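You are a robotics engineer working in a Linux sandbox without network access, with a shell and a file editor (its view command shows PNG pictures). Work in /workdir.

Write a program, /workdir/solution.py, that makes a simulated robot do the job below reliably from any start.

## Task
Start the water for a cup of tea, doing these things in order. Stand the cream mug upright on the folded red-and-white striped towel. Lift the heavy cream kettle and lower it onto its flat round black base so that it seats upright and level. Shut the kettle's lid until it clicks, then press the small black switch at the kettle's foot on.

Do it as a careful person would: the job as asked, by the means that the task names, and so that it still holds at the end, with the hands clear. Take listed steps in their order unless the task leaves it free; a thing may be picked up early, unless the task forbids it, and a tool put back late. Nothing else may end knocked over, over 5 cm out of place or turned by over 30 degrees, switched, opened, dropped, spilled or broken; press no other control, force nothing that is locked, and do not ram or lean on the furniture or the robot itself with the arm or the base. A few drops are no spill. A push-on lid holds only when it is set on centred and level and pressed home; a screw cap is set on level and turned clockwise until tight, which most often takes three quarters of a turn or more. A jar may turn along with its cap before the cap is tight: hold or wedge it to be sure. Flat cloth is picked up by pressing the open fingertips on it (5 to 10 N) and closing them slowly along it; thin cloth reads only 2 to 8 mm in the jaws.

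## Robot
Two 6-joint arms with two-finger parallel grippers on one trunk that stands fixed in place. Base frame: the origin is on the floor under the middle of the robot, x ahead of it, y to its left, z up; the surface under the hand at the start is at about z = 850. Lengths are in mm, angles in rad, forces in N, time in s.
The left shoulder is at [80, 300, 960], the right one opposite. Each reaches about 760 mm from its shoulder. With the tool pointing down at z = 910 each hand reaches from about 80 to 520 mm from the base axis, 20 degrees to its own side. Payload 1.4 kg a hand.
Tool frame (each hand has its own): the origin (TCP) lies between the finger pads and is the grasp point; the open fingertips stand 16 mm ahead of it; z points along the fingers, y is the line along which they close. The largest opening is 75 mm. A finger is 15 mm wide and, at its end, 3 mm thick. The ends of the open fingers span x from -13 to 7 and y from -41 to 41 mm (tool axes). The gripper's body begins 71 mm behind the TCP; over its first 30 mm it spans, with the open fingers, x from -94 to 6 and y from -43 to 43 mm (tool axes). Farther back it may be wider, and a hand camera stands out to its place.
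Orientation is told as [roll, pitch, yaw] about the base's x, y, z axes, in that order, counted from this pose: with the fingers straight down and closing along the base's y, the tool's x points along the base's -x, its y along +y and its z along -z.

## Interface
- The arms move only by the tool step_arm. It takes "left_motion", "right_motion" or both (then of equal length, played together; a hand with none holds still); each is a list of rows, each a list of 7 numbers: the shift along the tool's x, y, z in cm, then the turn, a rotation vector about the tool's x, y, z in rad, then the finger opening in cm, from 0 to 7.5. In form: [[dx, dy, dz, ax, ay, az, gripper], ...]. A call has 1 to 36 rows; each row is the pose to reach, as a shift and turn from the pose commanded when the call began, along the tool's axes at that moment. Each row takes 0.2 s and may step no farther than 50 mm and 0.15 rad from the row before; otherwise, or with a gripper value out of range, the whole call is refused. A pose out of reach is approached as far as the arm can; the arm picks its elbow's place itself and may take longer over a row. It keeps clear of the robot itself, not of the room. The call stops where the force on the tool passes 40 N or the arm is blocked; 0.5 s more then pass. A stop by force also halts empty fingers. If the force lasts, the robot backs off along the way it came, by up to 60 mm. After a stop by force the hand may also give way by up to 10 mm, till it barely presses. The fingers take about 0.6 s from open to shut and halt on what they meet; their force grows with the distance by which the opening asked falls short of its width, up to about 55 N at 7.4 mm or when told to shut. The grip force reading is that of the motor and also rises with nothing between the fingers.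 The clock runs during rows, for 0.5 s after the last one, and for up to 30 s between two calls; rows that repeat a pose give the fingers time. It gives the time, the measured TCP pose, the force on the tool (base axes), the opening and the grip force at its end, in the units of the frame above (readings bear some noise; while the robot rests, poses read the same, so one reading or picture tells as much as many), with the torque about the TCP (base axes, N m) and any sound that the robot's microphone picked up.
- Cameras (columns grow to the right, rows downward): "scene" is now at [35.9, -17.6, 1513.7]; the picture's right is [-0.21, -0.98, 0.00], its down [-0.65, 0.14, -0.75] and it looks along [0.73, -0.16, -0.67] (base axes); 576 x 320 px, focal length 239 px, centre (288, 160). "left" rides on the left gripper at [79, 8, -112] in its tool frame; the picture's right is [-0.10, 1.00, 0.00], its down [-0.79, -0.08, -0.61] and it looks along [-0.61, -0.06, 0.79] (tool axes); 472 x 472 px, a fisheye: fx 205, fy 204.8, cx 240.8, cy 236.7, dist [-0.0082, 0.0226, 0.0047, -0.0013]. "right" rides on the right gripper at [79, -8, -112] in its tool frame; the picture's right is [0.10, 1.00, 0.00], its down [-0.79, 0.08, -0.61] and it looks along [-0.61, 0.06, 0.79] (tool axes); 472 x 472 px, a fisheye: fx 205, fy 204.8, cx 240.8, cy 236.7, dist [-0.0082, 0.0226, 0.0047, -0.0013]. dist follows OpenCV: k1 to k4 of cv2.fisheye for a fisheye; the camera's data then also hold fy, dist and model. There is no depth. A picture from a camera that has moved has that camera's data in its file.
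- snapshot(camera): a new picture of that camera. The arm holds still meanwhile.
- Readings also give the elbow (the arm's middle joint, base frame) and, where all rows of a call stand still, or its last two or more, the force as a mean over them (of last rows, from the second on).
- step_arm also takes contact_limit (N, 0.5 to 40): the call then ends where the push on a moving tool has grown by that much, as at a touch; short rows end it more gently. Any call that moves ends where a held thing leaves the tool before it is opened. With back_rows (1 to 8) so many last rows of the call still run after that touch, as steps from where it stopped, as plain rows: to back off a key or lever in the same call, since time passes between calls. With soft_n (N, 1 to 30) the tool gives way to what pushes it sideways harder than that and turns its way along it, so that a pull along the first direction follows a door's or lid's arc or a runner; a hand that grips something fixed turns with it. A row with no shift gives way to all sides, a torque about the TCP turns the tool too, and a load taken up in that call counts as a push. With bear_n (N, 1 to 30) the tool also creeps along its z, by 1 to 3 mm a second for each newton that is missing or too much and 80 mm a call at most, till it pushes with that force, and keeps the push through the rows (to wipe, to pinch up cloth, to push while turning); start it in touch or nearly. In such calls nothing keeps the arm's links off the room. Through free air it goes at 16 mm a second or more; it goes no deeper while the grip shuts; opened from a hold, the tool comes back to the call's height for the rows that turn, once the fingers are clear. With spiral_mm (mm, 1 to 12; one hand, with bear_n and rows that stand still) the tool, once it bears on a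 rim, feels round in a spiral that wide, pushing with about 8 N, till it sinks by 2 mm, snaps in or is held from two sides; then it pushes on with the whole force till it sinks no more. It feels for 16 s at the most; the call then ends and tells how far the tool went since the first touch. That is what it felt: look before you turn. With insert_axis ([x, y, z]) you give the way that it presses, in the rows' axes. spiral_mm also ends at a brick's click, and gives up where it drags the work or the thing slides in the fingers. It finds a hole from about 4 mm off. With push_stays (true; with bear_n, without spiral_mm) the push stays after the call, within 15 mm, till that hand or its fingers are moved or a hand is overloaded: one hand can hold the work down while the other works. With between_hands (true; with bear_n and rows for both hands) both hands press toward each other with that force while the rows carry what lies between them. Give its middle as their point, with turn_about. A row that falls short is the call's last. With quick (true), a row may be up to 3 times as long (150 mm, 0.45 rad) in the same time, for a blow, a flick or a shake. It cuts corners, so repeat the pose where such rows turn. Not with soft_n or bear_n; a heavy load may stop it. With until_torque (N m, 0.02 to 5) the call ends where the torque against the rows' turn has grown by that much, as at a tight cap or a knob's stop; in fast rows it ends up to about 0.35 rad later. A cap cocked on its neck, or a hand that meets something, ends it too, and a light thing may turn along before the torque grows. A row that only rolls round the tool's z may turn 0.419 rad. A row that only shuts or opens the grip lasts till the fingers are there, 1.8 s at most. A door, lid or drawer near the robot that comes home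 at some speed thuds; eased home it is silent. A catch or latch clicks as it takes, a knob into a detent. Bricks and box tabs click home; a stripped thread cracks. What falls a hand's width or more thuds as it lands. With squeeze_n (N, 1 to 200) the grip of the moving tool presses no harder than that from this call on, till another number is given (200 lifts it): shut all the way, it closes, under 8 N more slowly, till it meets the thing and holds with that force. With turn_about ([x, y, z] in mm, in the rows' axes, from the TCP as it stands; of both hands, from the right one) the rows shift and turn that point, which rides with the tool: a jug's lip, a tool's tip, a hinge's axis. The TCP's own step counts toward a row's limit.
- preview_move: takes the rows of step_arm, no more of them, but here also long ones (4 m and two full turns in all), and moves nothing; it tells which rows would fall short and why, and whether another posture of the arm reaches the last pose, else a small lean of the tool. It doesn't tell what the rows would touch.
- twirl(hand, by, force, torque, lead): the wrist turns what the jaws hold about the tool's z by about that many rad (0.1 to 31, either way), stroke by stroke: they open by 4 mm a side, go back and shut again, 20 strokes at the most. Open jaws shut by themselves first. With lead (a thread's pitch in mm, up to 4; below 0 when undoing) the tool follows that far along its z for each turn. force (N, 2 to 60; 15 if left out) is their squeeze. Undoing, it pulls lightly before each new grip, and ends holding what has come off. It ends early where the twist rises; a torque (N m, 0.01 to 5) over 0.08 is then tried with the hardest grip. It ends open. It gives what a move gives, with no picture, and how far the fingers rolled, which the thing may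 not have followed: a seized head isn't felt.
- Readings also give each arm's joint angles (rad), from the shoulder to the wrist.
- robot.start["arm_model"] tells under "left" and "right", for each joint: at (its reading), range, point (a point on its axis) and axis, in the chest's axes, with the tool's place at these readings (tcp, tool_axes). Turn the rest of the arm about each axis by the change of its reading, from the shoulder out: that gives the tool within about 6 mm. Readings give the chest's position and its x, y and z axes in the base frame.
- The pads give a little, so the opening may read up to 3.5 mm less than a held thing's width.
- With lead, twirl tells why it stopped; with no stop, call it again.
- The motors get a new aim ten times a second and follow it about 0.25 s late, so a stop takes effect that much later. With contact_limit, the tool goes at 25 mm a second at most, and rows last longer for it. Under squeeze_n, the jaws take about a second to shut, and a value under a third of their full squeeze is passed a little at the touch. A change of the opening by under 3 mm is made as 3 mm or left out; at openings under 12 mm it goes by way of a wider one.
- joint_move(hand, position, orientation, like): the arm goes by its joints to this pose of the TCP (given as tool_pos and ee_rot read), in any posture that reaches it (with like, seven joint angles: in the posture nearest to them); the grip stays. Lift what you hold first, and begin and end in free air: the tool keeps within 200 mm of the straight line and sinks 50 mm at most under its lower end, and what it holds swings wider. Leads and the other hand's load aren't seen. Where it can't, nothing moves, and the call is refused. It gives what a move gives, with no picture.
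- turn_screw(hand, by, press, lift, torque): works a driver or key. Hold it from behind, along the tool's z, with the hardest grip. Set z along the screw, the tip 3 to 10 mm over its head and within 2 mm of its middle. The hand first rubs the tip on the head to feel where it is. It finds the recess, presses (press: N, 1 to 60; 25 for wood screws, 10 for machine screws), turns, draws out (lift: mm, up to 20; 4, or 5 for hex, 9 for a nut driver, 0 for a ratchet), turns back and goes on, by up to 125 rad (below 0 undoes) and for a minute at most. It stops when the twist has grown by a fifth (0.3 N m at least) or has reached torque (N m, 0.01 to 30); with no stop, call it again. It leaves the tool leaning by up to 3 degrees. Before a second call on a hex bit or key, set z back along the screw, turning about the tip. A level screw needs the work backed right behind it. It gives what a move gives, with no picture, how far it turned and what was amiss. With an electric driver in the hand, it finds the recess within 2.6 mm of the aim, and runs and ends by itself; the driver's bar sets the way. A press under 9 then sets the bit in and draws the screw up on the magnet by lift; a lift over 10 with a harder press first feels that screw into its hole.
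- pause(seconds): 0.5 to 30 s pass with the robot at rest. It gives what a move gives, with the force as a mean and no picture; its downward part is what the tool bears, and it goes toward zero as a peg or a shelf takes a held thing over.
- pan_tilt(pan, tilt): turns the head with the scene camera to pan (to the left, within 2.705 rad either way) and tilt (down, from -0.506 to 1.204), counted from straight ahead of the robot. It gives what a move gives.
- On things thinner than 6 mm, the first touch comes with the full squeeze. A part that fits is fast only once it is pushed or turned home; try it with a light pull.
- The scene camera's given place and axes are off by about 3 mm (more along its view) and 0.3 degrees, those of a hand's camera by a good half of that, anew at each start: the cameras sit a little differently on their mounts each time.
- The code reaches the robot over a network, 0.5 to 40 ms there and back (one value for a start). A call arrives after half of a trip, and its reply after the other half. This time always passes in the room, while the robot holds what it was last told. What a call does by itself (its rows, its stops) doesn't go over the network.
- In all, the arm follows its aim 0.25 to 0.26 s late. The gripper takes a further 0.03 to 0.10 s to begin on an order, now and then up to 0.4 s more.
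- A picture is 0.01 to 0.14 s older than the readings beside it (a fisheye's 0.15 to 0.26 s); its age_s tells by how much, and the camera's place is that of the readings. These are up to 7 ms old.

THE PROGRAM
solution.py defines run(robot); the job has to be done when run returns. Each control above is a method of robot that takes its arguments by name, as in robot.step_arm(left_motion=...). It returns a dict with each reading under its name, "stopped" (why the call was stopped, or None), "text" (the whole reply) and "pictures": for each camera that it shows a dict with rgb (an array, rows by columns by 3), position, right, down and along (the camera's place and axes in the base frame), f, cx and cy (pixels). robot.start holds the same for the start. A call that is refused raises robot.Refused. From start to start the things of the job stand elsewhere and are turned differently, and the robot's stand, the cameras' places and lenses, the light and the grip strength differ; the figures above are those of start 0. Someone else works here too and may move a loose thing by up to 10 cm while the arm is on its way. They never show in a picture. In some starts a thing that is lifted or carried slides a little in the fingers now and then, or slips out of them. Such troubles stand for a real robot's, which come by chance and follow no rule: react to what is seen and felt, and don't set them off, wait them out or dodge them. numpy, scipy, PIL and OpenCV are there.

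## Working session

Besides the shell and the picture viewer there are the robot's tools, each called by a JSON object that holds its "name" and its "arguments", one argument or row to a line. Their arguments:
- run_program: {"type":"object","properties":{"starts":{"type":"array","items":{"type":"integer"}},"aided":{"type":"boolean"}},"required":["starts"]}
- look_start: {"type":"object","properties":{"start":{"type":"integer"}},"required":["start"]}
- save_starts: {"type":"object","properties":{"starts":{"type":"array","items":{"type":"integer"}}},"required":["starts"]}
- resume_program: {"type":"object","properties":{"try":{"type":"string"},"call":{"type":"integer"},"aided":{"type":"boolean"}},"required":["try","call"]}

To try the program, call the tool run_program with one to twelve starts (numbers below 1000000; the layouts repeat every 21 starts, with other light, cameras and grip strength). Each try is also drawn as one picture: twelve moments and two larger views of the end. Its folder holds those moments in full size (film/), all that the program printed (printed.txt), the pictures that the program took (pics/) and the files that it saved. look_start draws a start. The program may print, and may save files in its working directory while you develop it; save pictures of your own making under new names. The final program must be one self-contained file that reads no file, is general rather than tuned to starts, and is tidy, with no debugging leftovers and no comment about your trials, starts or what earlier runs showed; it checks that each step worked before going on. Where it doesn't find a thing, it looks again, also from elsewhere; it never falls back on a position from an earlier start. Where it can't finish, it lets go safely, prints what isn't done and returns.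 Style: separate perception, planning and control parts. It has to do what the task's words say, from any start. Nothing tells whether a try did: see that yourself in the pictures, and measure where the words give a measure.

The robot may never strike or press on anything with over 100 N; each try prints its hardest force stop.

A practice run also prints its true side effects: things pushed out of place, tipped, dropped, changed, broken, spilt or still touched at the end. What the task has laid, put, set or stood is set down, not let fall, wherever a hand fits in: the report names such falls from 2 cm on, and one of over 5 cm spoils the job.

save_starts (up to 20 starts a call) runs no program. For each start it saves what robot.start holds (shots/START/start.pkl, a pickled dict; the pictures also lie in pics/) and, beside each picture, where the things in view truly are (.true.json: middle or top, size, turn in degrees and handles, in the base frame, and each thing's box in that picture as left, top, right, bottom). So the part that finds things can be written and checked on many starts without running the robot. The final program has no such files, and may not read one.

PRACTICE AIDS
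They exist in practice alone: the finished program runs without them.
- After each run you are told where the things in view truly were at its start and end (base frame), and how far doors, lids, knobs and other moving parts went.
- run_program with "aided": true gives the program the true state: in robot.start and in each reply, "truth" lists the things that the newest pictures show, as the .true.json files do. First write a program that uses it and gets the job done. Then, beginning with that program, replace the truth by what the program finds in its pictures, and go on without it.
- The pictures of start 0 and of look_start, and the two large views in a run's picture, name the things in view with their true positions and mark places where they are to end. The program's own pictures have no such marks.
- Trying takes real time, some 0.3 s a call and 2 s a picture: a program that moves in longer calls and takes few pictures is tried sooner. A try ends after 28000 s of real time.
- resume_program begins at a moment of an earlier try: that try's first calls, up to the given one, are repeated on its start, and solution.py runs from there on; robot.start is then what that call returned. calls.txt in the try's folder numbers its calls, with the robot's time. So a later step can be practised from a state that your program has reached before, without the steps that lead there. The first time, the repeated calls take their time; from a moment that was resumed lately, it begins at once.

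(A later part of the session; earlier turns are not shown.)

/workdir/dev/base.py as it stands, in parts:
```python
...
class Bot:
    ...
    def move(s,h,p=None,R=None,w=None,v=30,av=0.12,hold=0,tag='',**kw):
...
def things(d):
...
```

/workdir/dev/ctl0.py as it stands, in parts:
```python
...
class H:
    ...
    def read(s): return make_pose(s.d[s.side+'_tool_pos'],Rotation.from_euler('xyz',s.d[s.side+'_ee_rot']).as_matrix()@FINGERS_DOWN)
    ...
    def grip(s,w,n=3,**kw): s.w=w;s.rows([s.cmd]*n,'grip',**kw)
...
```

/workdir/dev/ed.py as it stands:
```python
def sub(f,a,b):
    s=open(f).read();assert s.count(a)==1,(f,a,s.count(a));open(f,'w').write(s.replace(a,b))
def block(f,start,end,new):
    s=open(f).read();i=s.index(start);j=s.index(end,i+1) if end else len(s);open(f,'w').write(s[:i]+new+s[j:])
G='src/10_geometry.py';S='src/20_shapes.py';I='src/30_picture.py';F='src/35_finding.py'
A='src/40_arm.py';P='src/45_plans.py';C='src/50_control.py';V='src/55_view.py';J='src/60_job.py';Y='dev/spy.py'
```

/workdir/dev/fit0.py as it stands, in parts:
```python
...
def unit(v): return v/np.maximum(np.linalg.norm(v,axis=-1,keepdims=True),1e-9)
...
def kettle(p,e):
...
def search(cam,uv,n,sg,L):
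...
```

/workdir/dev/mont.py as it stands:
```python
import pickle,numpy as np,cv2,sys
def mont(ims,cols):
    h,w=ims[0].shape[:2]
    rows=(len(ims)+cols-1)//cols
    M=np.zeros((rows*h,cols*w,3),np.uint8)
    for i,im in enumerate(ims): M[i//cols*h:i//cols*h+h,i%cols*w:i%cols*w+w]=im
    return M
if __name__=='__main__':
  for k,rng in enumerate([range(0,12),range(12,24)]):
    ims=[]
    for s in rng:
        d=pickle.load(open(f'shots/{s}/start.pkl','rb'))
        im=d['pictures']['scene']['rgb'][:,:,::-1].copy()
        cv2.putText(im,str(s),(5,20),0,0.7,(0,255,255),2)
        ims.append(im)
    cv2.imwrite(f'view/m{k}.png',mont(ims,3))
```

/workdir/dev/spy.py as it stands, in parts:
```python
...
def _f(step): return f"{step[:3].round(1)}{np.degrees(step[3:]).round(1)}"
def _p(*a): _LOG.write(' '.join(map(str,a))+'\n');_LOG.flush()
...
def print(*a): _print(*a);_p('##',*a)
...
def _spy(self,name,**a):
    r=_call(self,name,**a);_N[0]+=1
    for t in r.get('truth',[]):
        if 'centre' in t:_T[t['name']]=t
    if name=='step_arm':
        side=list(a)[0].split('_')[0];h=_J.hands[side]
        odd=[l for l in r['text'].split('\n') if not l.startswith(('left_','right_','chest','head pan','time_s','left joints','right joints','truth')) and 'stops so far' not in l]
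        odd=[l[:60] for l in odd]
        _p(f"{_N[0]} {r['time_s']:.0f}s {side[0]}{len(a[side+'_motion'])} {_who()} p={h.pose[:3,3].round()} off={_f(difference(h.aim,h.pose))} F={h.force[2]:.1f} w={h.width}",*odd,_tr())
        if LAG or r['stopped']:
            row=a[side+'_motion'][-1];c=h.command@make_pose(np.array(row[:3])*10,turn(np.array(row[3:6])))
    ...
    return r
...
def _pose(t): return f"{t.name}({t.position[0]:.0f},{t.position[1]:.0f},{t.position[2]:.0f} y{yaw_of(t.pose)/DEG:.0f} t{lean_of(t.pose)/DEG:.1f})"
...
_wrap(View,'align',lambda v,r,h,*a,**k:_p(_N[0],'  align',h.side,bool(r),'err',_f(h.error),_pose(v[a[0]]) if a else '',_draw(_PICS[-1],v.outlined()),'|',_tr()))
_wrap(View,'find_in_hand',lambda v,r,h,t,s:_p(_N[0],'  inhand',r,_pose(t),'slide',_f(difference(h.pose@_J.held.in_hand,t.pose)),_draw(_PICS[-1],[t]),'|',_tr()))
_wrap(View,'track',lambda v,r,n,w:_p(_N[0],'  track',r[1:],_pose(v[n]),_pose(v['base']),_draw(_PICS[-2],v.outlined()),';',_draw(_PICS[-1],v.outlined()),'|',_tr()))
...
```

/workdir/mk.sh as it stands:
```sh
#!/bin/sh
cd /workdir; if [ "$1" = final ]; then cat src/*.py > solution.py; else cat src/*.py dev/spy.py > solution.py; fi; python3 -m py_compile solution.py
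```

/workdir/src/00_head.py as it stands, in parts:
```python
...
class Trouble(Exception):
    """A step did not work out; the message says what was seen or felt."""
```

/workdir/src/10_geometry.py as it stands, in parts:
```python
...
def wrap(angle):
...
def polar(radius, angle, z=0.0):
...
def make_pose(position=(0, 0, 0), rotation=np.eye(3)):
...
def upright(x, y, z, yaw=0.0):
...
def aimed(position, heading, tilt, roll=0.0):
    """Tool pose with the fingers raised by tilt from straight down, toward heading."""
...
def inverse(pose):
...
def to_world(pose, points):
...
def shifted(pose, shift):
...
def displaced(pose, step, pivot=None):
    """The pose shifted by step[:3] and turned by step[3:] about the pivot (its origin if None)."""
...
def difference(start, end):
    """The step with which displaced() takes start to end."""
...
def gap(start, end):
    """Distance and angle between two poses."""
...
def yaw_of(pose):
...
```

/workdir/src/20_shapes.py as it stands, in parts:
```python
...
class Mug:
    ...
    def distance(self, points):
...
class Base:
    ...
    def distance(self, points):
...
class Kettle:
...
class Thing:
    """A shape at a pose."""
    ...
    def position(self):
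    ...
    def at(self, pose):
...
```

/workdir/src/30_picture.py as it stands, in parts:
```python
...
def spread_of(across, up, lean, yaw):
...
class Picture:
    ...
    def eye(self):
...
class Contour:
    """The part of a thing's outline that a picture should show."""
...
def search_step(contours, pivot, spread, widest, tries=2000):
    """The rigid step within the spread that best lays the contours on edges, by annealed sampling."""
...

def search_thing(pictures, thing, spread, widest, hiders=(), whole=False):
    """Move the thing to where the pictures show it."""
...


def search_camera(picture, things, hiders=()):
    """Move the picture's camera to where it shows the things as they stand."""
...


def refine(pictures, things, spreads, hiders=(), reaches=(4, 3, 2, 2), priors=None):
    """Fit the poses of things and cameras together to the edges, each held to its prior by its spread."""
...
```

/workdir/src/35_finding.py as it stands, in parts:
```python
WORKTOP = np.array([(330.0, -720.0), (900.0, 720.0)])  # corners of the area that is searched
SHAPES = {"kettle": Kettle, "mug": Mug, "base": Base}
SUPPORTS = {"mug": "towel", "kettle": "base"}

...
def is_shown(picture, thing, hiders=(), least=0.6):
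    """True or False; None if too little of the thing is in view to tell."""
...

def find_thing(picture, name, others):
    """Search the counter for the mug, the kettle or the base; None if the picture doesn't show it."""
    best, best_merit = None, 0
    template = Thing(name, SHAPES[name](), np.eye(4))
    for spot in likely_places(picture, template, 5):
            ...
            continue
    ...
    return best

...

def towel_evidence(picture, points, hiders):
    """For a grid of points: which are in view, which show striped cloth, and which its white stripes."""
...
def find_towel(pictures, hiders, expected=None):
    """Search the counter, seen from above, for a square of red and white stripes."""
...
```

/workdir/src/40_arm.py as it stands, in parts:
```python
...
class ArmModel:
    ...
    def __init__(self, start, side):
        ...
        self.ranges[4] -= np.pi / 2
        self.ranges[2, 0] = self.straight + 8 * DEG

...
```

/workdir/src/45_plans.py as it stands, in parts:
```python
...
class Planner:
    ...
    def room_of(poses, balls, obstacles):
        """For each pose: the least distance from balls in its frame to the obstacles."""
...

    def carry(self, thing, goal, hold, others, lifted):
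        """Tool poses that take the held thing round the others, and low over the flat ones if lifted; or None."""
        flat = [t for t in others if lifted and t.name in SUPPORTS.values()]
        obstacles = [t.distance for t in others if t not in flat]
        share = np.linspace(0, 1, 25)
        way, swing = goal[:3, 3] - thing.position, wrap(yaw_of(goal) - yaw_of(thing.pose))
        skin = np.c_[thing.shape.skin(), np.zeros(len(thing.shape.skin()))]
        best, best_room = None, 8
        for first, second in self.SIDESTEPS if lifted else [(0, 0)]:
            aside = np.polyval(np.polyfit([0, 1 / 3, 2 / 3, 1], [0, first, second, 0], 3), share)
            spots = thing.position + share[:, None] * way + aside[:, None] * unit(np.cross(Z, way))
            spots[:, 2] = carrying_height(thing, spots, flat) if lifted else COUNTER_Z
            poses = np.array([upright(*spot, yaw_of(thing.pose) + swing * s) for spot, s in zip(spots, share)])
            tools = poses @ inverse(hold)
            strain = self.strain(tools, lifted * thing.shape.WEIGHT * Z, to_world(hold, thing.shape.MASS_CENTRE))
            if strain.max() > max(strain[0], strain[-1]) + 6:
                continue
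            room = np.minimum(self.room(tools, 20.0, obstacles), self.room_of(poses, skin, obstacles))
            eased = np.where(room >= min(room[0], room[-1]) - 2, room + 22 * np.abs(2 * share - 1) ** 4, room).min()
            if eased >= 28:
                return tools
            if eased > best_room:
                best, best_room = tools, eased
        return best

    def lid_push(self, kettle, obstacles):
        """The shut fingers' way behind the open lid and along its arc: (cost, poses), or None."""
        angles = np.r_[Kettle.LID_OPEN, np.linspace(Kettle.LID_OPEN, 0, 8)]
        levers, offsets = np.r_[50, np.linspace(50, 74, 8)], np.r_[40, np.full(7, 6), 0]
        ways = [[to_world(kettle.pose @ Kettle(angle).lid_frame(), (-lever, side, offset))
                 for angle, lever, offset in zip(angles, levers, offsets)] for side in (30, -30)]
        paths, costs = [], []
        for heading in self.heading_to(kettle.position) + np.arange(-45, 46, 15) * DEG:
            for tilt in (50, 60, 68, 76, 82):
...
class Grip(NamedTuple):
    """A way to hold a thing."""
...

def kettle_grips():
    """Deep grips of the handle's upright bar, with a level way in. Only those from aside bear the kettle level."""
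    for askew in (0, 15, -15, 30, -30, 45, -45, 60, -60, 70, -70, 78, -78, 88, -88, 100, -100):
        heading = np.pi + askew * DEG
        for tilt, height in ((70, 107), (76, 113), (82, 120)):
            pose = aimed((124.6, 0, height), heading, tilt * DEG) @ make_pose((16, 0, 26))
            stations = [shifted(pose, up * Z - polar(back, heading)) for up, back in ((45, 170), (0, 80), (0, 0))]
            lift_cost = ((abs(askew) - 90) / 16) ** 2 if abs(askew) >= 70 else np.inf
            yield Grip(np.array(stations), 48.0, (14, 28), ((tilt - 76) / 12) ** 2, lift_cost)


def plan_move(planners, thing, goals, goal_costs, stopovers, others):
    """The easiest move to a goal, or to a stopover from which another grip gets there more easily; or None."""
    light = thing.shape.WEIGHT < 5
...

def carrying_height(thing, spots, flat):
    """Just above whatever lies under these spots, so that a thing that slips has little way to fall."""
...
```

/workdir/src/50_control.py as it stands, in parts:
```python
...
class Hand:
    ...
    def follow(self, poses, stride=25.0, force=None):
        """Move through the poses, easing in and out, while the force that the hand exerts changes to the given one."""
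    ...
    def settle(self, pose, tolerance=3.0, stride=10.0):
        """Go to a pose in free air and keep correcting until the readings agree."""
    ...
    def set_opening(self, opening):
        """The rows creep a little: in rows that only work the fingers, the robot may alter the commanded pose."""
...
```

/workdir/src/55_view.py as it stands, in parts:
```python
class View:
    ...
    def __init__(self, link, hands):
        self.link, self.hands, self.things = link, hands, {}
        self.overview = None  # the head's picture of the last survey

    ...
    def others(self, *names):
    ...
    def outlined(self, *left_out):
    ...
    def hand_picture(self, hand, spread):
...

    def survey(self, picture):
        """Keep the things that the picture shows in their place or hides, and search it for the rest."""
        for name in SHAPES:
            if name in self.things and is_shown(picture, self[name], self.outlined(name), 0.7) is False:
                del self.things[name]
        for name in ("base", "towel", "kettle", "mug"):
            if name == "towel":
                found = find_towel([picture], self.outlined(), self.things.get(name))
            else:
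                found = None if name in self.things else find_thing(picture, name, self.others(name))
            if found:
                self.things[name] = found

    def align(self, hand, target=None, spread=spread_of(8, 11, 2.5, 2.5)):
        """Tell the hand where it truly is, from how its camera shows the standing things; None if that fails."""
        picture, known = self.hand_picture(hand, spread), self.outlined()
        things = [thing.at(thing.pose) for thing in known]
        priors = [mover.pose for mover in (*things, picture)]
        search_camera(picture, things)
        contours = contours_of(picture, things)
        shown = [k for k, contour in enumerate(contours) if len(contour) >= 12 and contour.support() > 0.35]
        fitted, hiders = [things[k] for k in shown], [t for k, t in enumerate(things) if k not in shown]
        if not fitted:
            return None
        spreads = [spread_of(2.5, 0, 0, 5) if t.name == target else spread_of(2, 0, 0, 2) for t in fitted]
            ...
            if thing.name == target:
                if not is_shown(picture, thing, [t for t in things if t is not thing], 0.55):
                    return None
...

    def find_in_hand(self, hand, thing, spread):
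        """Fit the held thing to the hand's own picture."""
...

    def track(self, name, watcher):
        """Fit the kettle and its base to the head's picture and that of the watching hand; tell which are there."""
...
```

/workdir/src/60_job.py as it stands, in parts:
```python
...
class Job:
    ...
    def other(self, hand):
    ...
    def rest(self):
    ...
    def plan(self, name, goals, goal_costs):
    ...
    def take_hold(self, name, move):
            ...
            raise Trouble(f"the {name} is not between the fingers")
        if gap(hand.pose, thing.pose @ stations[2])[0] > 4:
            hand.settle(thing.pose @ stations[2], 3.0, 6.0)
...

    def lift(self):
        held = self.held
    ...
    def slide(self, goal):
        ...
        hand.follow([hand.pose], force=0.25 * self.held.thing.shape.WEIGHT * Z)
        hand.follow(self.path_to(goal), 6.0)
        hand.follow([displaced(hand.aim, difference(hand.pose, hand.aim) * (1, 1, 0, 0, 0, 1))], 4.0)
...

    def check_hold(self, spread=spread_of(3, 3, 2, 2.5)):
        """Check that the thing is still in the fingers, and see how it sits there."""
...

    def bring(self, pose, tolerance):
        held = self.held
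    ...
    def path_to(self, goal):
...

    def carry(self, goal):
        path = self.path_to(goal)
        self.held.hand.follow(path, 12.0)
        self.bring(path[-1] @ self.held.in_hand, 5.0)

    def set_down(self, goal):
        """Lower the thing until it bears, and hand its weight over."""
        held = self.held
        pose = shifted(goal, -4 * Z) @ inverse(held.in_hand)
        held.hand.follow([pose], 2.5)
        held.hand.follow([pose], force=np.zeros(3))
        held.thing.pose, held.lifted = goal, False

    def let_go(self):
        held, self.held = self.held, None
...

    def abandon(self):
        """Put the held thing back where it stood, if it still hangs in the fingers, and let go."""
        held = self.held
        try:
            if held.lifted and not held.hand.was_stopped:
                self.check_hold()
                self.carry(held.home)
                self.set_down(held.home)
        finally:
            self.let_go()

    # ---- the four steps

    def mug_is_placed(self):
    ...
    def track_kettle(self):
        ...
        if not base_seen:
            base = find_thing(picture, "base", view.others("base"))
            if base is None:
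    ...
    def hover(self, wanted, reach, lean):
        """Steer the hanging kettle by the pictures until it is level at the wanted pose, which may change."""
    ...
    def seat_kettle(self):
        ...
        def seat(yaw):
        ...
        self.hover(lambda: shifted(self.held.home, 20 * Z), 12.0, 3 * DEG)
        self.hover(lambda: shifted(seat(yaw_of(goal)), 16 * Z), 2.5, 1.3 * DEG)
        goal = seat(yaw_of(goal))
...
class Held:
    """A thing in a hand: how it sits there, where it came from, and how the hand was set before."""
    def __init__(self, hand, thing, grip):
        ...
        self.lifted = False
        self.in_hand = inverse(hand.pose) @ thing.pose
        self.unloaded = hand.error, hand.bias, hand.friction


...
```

```bash
cd /workdir && cat > dev/t_nudge.py <<'E'
import re,sys,glob,numpy as np
for d in sys.argv[1:]:
    L=open(d+'/trace.txt').read().split('\n');plan=None
    for l in L:
        if 'plan kettle' in l: plan=l.strip();seq=[];ye=[]
        m=re.search(r' k\((-?\d+),(-?\d+),(\d+) y(-?\d+) t([\d.]+)',l)
        if not(plan and m):continue
        x,y,z,a,t=map(float,m.groups());H=np.array([x+124.6*np.cos(np.radians(a)),y+124.6*np.sin(np.radians(a))])
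        e=re.search(r'kettle\((-?\d+),(-?\d+),(\d+) y(-?\d+)',l)
        if e: ye.append(int((float(e[4])-a+180)%360-180))
        if 'take_hold>' in l and 'travel' not in l and 'approach' not in l:
            seq.append((np.array(list(map(float,re.search(r'p=\[([^\]]*)\]',l)[1].split()))),H))
        if 'inhand' in l and 'set_opening' in prev:
            u=(seq[-1][0]-seq[0][0])[:2];u/=np.linalg.norm(u)
            print(d[9:],plan[12:40],'pushed',[round((s[1]-seq[0][1])@u) for s in seq[1:]],'yaw err',ye,'h',seq[-1][0][2]-850);plan=None
        prev=l
E
python3 dev/t_nudge.py runs/023* runs/024*; python3 dev/v.py 1.25 3 runs/024_start2/fit077.jpg runs/024_start2/fit081.jpg runs/024_start6/fit052.jpg; ls runs/024_start6/film runs/024_start6/fit05*|tr '\n' ' '
```

```text
start0 right lift tilt 70 phi -88 g pushed [11, 21, 23, 25] yaw err [-1, 1, 1, 1, -1] h 85.0
start3 right slide tilt 70 phi -30  pushed [0, 0, 0, 0] yaw err [-1, -1, -1, -1] h 81.0
start3 right lift tilt 70 phi -78 g pushed [5, 9, 14, 15] yaw err [-1, -1, -3, -4, -4] h 85.0
start1 left slide tilt 70 phi -60 g pushed [0, 2] yaw err [0, 1, 0, -1] h 83.0
start1 left lift tilt 70 phi -78 go pushed [0, 7, 16, 16, 17, 17, 19] yaw err [-1, 0, -1, -1, -2] h 82.0
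start2 right lift tilt 70 phi -88 g pushed [17, 20, 40, 41, 41] yaw err [-1, 0, 1, 3, 2] h 86.0
start2 right slide tilt 76 phi -88  pushed [10, 12, 12, 13, 13, 13, 13, 15] yaw err [1, 0, -2, 2] h 59.0
start2 right slide tilt 82 phi -88  pushed [0, 0, 0, 0, 0, 0, 0, 0, 0] yaw err [1, 0, -1, 1] h 76.0
start4 left lift tilt 76 phi -100 g pushed [19, 21, 21, 39, 42, 42, 43, 45] yaw err [0, -1, 0, 0, 0] h 92.0
start6 right lift tilt 70 phi -88 g pushed [12, 21, 23] yaw err [-2, 0, 0, 0, -3] h 85.0
start7 right lift tilt 70 phi -78 g pushed [6, 13, 14] yaw err [-2, -1, -2, -3, -3] h 86.0
runs/024_start6/fit050.jpg runs/024_start6/fit051.jpg runs/024_start6/fit052.jpg runs/024_start6/fit053.jpg runs/024_start6/fit054.jpg runs/024_start6/fit055.jpg runs/024_start6/fit059.jpg  runs/024_start6/film: 00_0s.png 01_12s.png 02_33s.png 03_49s.png 04_68s.png 05_88s.png 06_99s.png 07_111s.png 08_129s.png 09_146s.png 10_165s.png 11_181s.png 
```

View /workdir/view/v.png

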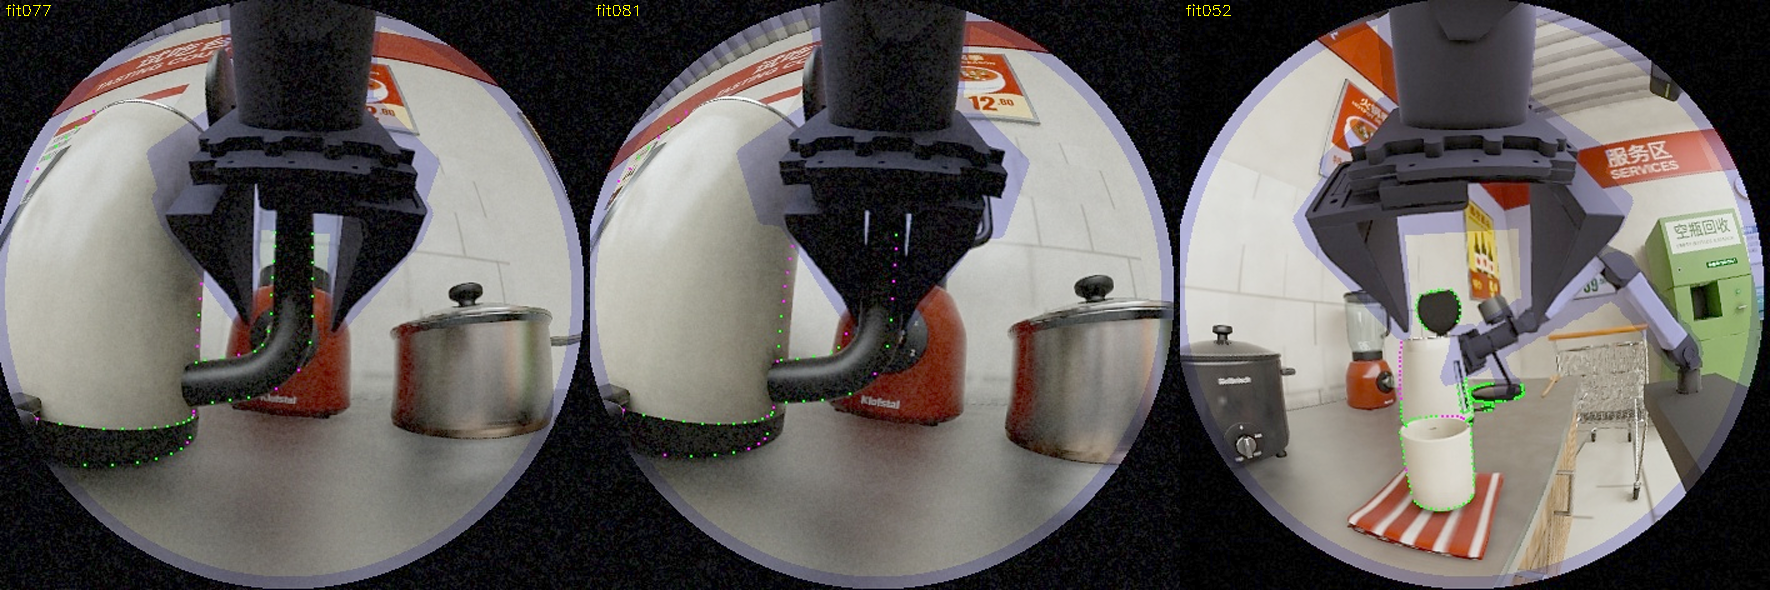

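```bash
cd /workdir && cat > /tmp/e.py <<'E'
exec(open('dev/ed.py').read())
sub(A,"self.straight + 8 * DEG","self.straight + 14 * DEG")
block(P,"def kettle_grips():","def plan_move(",'''def kettle_grips():
    """Grips of the handle's upright bar, as deep as its top arm allows. Only those from aside bear the kettle level."""
    for askew in (0, 15, -15, 30, -30, 45, -45, 60, -60, 70, -70, 78, -78, 88, -88, 100, -100):
        heading = np.pi + askew * DEG
        for tilt, height in ((70, 107), (76, 113), (82, 120)):
            spot = (124.6, 0, height) - polar(0.75 * max(abs(askew) - 74, 0), heading)
            pose = aimed(spot, heading, tilt * DEG) @ make_pose((16, 0, 26))
            stations = [shifted(pose, up * Z - polar(back, heading)) for up, back in ((45, 170), (0, 80), (0, 0))]
            lift_cost = ((abs(askew) - 88) / 14) ** 2 if abs(askew) >= 70 else np.inf
            yield Grip(np.array(stations), 48.0, (14, 28), ((tilt - 76) / 12) ** 2, lift_cost)


''')
# carry returns the thing's poses; keeps off the other flat thing if it can
block(P,"    def carry(self","    def lid_push(",'''    def carry(self, thing, goal, hold, others, lifted):
        """The held thing's poses on a way round the others, or low over the flat ones if need be; or None."""
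        for passable in ([SUPPORTS[thing.name]], SUPPORTS.values()) if lifted else [()]:
            flat = [t for t in others if t.name in passable]
            poses = self.way_round(thing, goal, hold, [t.distance for t in others if t not in flat], flat)
            if poses is not None:
                return poses
        return None

    def way_round(self, thing, goal, hold, obstacles, flat):
        """Bend the straight way aside until it is clear. With no flat things to pass over, the thing is slid."""
        share, load = np.linspace(0, 1, 25), bool(flat) * thing.shape.WEIGHT * Z
        way, swing = goal[:3, 3] - thing.position, wrap(yaw_of(goal) - yaw_of(thing.pose))
        skin = np.c_[thing.shape.skin(), np.zeros(len(thing.shape.skin()))]
        best, best_room = None, 8
        for first, second in self.SIDESTEPS if flat else [(0, 0)]:
            aside = np.polyval(np.polyfit([0, 1 / 3, 2 / 3, 1], [0, first, second, 0], 3), share)
            spots = thing.position + share[:, None] * way + aside[:, None] * unit(np.cross(Z, way))
            spots[:, 2] = carrying_height(thing, spots, flat) if flat else COUNTER_Z
            poses = np.array([upright(*spot, yaw_of(thing.pose) + swing * s) for spot, s in zip(spots, share)])
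            tools = poses @ inverse(hold)
            strain = self.strain(tools, load, to_world(hold, thing.shape.MASS_CENTRE))
            if strain.max() > max(strain[0], strain[-1]) + 6:
                continue
            room = np.minimum(self.room(tools, 20.0, obstacles), self.room_of(poses, skin, obstacles))
            eased = np.where(room >= min(room[0], room[-1]) - 2, room + 22 * np.abs(2 * share - 1) ** 4, room).min()
            if eased >= 28:
                return poses
            if eased > best_room:
                best, best_room = poses, eased
        return best

''')
block(P,"def carrying_height(",None,'''def clearance_from(thing, spots, other):
    """How far the thing's foot at these spots is from the other thing, seen from above."""
    return np.linalg.norm((spots - other.position)[..., :2], axis=-1) - other.shape.RADIUS - thing.shape.RADIUS


def carrying_height(thing, spots, flat):
    """Just above whatever lies under these spots, so that a thing that slips has little way to fall."""
    return COUNTER_Z + np.max([np.interp(clearance_from(thing, spots, t), (10, 50), (t.shape.HEIGHT + 15, 19))
                               for t in flat], axis=0)


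def legs_of(poses, length):
    """The poses in runs of about this length; a turn counts as the way of a point 120 mm out."""
    total = sum(max(distance, 120 * angle) for distance, angle in map(gap, poses, poses[1:]))
    return np.array_split(poses[1:], int(np.clip(np.ceil(total / length), 1, len(poses) - 1)))


''')
block(I,"def search_thing(","def search_camera(",'''def search_thing(pictures, thing, spread, widest, hiders=(), whole=False, pivot=None):
    """Move the thing to where the pictures show it."""
    contours = [Contour(picture, thing, hiders, whole) for picture in pictures]
    pivot = thing.position if pivot is None else pivot
    thing.pose = displaced(thing.pose, search_step(contours, pivot, spread, widest), pivot)


''')
sub(F,'''SHAPES = {"kettle": Kettle, "mug": Mug, "base": Base}\n''','')
sub(F,'''def find_thing(picture, name, others):''','''def find_thing(picture, name, shape, others):''')
sub(F,"Thing(name, SHAPES[name](), np.eye(4))","Thing(name, shape, np.eye(4))")
sub(F,"def towel_evidence(",'''def at_rest(thing, others):
    """The thing upright on the counter, or on the towel or the base if that lies under its middle."""
    under = np.r_[thing.position[:2], COUNTER_Z + 9]
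    seats = [t.shape.SEAT for t in others if t.name in SUPPORTS.values() and t.distance(under[None])[0] < 0]
    return thing.at(upright(*under[:2], COUNTER_Z + max(seats, default=0), yaw_of(thing.pose)))


def towel_evidence(''')
sub(V,'''        self.overview = None''','''        self.shapes = {"base": Base(), "kettle": Kettle(), "mug": Mug()}
        self.overview = None''')
block(V,"    def survey(","    def align(",'''    def survey(self, picture):
        """Refit the things that the picture shows in their place, keep those it hides, and search it for the rest."""
        fits = [at_rest(thing, self.others(thing.name)) for thing in self.outlined()]
        if fits:
            refine([picture], fits, [spread_of(4, 0, 0, 5)] * len(fits))
        for fit in fits:
            verdict = is_shown(picture, fit, [t for t in fits if t is not fit], 0.68)
            if verdict:
                self.things[fit.name] = fit
            elif verdict is False and not self.is_covered(fit):
                del self.things[fit.name]
        for name in ("base", "towel", "kettle", "mug"):
            if name == "towel":
                found = find_towel([picture], self.outlined(), self.things.get(name))
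            else:
                found = self.things.get(name) or find_thing(picture, name, self.shapes[name], self.others(name))
            if found:
                self.things[name] = found

    def is_covered(self, support):
        return any(SUPPORTS.get(t.name) == support.name and clearance_from(t, t.position, support) < -t.shape.RADIUS
                   for t in self.outlined())

''')
block(V,"    def find_in_hand(","    def track(",'''    def find_in_hand(self, hand, thing):
        """Fit the held thing to the hand's own picture: near its expected pose, or far off if that is clearly better."""
        picture, expected = self.hand_picture(hand, spread_of(0, 0, 0, 0)), thing.pose
        needed = 0.45
        for spread, widest in ((spread_of(3, 2.5, 2, 3), 6.0), (spread_of(7, 9, 7, 9), 16.0)):
            fit = thing.at(expected)
            search_thing([picture], fit, spread, widest, pivot=hand.pose[:3, 3])
            refine([picture], [fit], [spread], priors=[expected, picture.pose])
            support = Contour(picture, fit).support()
            if support >= needed:
                thing.pose = fit.pose
            needed = max(support, 0.4) + 0.17

''')
sub(V,"if t is not thing], 0.55):","if t is not thing], 0.45):")
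sub(J,'''find_thing(picture, "base", view.others("base"))''','''find_thing(picture, "base", Base(), view.others("base"))''')
block(J,"        if gap(hand.pose, thing.pose @ stations[2])[0] > 4:","    def lift(",'''        if gap(hand.pose, thing.pose @ stations[2])[0] > 6:
            hand.settle(thing.pose @ stations[2], 3.5, 6.0)
        hand.set_opening(0.0)
        self.held = Held(hand, thing, move.grip)
        self.check_hold()
        self.held.first_hold = self.held.in_hand

''')
sub(J,"        hand.follow(self.path_to(goal), 6.0)","        hand.follow(self.path_to(goal) @ inverse(self.held.in_hand), 6.0)")
block(J,"    def check_hold(","    def bring(",'''    def check_hold(self):
        """Check that the thing is still in the fingers, and see how it sits there."""
        held = self.held
        held.thing.pose = held.hand.pose @ held.in_hand
        self.view.find_in_hand(held.hand, held.thing)
        held.in_hand = inverse(held.hand.pose) @ held.thing.pose
        if not held.grip.widths[0] <= held.hand.width <= held.grip.widths[1]:
            raise Trouble(f"the fingers are {held.hand.width} mm apart, so they don't hold the {held.thing.name}")

''')
block(J,"    def carry(self","    def set_down(",'''    def carry(self, goal):
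        """Take the thing over the goal in slow, short legs. If it slides in the fingers, stop where it can stand."""
        held = self.held
        thing, path = held.thing, self.path_to(goal)
        for leg in legs_of(path, 55.0):
            held.hand.follow(leg @ inverse(held.in_hand), 6.0)
            self.check_hold()
            if all(clearance_from(thing, thing.position, self.view[name]) > 0 for name in SUPPORTS.values()):
                held.home = upright(*thing.position[:2], COUNTER_Z, yaw_of(thing.pose))
                if held.has_slid():
                    raise Trouble(f"the {thing.name} has slid in the fingers")
        self.bring(path[-1], 5.0)

''')
block(J,"    def abandon(","    # ---- the four",'''    def abandon(self):
        """Put the held thing down on the last free spot, if it still hangs in the fingers, and let go."""
        held = self.held
        try:
            if held.lifted and not held.hand.was_stopped:
                self.check_hold()
                path = self.path_to(held.home)
                held.hand.follow(path @ inverse(held.in_hand), 6.0)
                self.set_down(held.home)
        finally:
            self.let_go()

''')
sub(J,'''        self.hover(lambda: shifted(seat(yaw_of(goal)), 16 * Z)''','''        self.carry(seat(yaw_of(goal)))
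        self.hover(lambda: shifted(seat(yaw_of(goal)), 16 * Z)''')
sub(J,'''            self.let_go()
            kettle.pose = upright(*kettle.position[:2], COUNTER_Z, yaw_of(kettle.pose))
''','''            self.let_go()
''')
sub(J,'''        self.in_hand = inverse(hand.pose) @ thing.pose
        self.unloaded = hand.error, hand.bias, hand.friction
''','''        self.in_hand = self.first_hold = inverse(hand.pose) @ thing.pose
        self.unloaded = hand.error, hand.bias, hand.friction

    def has_slid(self):
        """Whether the thing now hangs much lower or much more aslant than when it was taken."""
        moved = difference(inverse(self.first_hold), inverse(self.in_hand))
        return moved[2] > 9 or np.hypot(*moved[3:5]) > 10 * DEG
''')
sub(Y,"""lambda v,r,h,t,s:_p(_N[0],'  inhand',r,_pose(t),'slide',_f(difference(h.pose@_J.held.in_hand,t.pose))""","""lambda v,r,h,t:_p(_N[0],'  inhand',_pose(t),'slid',_f(difference(inverse(_J.held.first_hold),inverse(t.pose)@h.pose))""")
sub(Y,"w={h.width}\"","w={h.width}\"+(f\" g={r[side+'_gripper_force']}\" if _J.held and r[side+'_gripper_force']<30 else '')")
E
python3 /tmp/e.py && ./mk.sh && cat dev/t_plan.py | head -40
```

```text
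from lib import *
def desc(A,P,W=0,G=None):
    q=A.joints(P);e='' if not W else f" e{A.effort(q,A.deflection(q,W*Z,to_local(G,Kettle.MASS_CENTRE))):.2f}";q=np.degrees(q)
    return f"h{bearing(P[:3,2])/DEG:.0f} t{np.degrees(np.arccos(-P[2,2])):.0f} el{q[2]:.0f} wy{q[4]:.0f}{e}"
for s in map(int,sys.argv[1:]):
    st=pickle.load(open(f'shots/{s}/start.pkl','rb'));T,tw,ty,_=start_truth(s);t0=time.time();out=f'{s:2d} '
    P={k:Planner(ArmModel(st,k)) for k in('left','right')};m,k,b=T['mug'],T['kettle'],T['base'];towel=Thing('towel',Towel(),upright(*tw[:2],850,ty))
    x0=m.position[0]-65;bare=lambda p,r:p[0]-r>x0
    yaws=np.arange(-90,91,15)*DEG
    for i in range(3):
        r=plan_move(P,m,[upright(*tw[:2],867,yaw_of(m.pose)+y) for y in yaws],(yaws/1.5)**2,stopovers_for(m,[k,b,towel],bare),[k,b,towel])
        if not r: out+='M NONE';break
        out+=f"M{r[0][0]} {desc(P[r[0]].arm,m.pose@r[1].stations[-1])} ";m=m.at(r[2])
        if m.position[2]>860:break
        out+=f"{m.position[:2].round()} "
    m=m.at(upright(*tw[:2],867));R=P['right'];yaws=np.arange(-240,-29,15)*DEG;goals=[upright(*b.position[:2],867,y) for y in yaws];ex=[]
    for g in goals:
        ex.append(sum(min((f(p,k.at(g),[b.distance]) or [np.inf])[0] for p in P.values()) for f in(Planner.lid_push,Planner.switch_press))/2)
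    for i in range(4):
        r=plan_move(P,k,goals,ex,stopovers_for(k,[m,b,towel],bare),[m,b,towel])
        if not r: out+='K NONE';break
        G=r[1].stations[-1];A=P[r[0]].arm;W=14*r.lifted
        out+=f"\n    K{r[0][0]} {'lift' if W else 'slide '+str((r[2][:2,3]-k.position[:2]).round())} phi{bearing(-G[:3,2])/DEG:.0f} y{yaw_of(k.pose)/DEG:.0f} {desc(A,k.pose@G,W,G)} > y{yaw_of(r[2])/DEG:.0f} {desc(A,r[2]@G,W,G)} ";k=k.at(r[2])
        if k.position[2]>860:
            a=R.lid_push(k,[]);w=R.switch_press(k,[b.distance]);out+=f"|L {a[0]:.1f} {desc(R.arm,a[1][-2])}|S "+(f"{w[0]:.1f} {desc(R.arm,w[1][-1])}" if w else 'left');break
    print(out,f'{time.time()-t0:.0f}s',flush=True)
```

```bash
cd /workdir && (python3 dev/t_plan.py $(seq 0 10) > /tmp/p1.txt & python3 dev/t_plan.py $(seq 11 20) > /tmp/p2.txt; wait); cat /tmp/p1.txt /tmp/p2.txt | tr '\n' ' ' | sed -E 's/ ([0-9]+)s +/ \1s\n/g' | sed -E 's/ h-?[0-9]+ / /g; s/ wy-?[0-9]+//g; s/ +/ /g; s/\|L.*\|S[^s]* ([0-9]+s)/\1/' | cut -c1-220
```

```text
 0 Mr t45 el116 Kr lift phi-88 y-85 t70 el88 e0.70 > y-105 t70 el73 e0.68 2s
1 Ml t45 el63 Kl slide [0. 0.] phi-60 y-163 t70 el111 > y-113 t70 el81 Kl lift phi-78 y-113 t70 el89 e0.64 > y-150 t70 el53 e0.85 2s
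2 Ml t45 el66 Kr lift phi-78 y-94 t70 el63 e0.80 > y-120 t70 el114 e0.73 2s
3 Ml t45 el59 Kr slide [-100. 0.] phi-30 y-176 t70 el53 > y-76 t70 el50 Kr lift phi-88 y-76 t70 el93 e0.72 > y-105 t70 el89 e0.67 2s
4 Ml t35 el106 Kl lift phi-88 y-83 t76 el78 e0.49 > y-135 t76 el59 e0.79 2s
5 Ml t45 el60 Kr lift phi-78 y-72 t76 el58 e0.82 > y-90 t76 el82 e0.71 2s
6 Ml t45 el71 Kr lift phi-78 y-89 t70 el99 e0.70 > y-120 t70 el105 e0.66 2s
7 Mr t35 el115 [ 440. -104.] Ml t45 el79 Kr lift phi-78 y-101 t70 el79 e0.82 > y-120 t70 el99 e0.67 2s
8 Ml t45 el66 Kr lift phi-88 y-75 t70 el60 e0.75 > y-105 t70 el112 e0.69 2s
9 Mr t35 el93 [510. -79.] Ml t45 el65 Kr slide [-100. -50.] phi-70 y-94 t70 el70 > y-69 t70 el92 Kr lift phi-88 y-69 t70 el98 e0.72 > y-90 t70 el89 e0.73 2s
10 Mr t45 el90 [574. -89.] Ml t52 el50 Kr slide [-100. -50.] phi-30 y-161 t70 el54 > y-86 t70 el60 Kr lift phi-78 y-86 t76 el91 e0.76 > y-105 t76 el57 e0.84 2s
11 Ml t35 el98 Kr slide [-100. -50.] phi-78 y-88 t70 el48 > y-63 t70 el80 Kr lift phi-88 y-63 t70 el84 e0.70 > y-90 t70 el81 e0.73 2s
12 Mr t35 el96 [502. -48.] Ml t45 el76 Kr lift phi-78 y-106 t70 el92 e0.85 > y-120 t70 el98 e0.65 2s
13 Mr t35 el113 [ 452. -111.] Ml t45 el73 Kl slide [-50. 0.] phi-70 y168 t70 el102 > y-92 t70 el53 Kr slide [0. 0.] phi-70 y-92 t70 el107 > y-67 t70 el88 Kr lift phi-88 y-67 t70 el95 e0.70 > y-90 t70 el82 e0.69 3s
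14 Mr t45 el96 [546. -97.] Ml t58 el69 Kr slide [ 0. -50.] phi-15 y-177 t70 el82 > y-102 t70 el62 Kr lift phi-78 y-102 t70 el89 e0.85 > y-105 t70 el80 e0.71 2s
15 Ml t52 el57 Kr lift phi-88 y-93 t70 el98 e0.74 > y-105 t70 el81 e0.63 2s
16 Ml t45 el80 Kr lift phi-78 y-93 t70 el94 e0.80 > y-105 t70 el100 e0.69 2s
17 Mr t45 el103 [528. -29.] Ml t45 el70 Kr slide [-100. 0.] phi-60 y-133 t70 el62 > y-58 t70 el50 Kr lift phi-88 y-58 t70 el72 e0.68 > y-90 t70 el74 e0.70 2s
18 Ml t45 el109 Kr slide [-50. -50.] phi-78 y-102 t70 el66 > y-77 t70 el81 Kr lift phi-88 y-77 t70 el83 e0.77 > y-90 t70 el112 e0.59 2s
19 Mr t35 el99 [495. -80.] Ml t45 el71 Kr lift phi-88 y-79 t70 el70 e0.72 > y-105 t70 el84 e0.72 2s
20 Mr t35 el103 [497. -78.] Ml t45 el70 Kr lift phi-88 y-87 t76 el61 e0.74 > y-120 t76 el103 e0.67 2s
```

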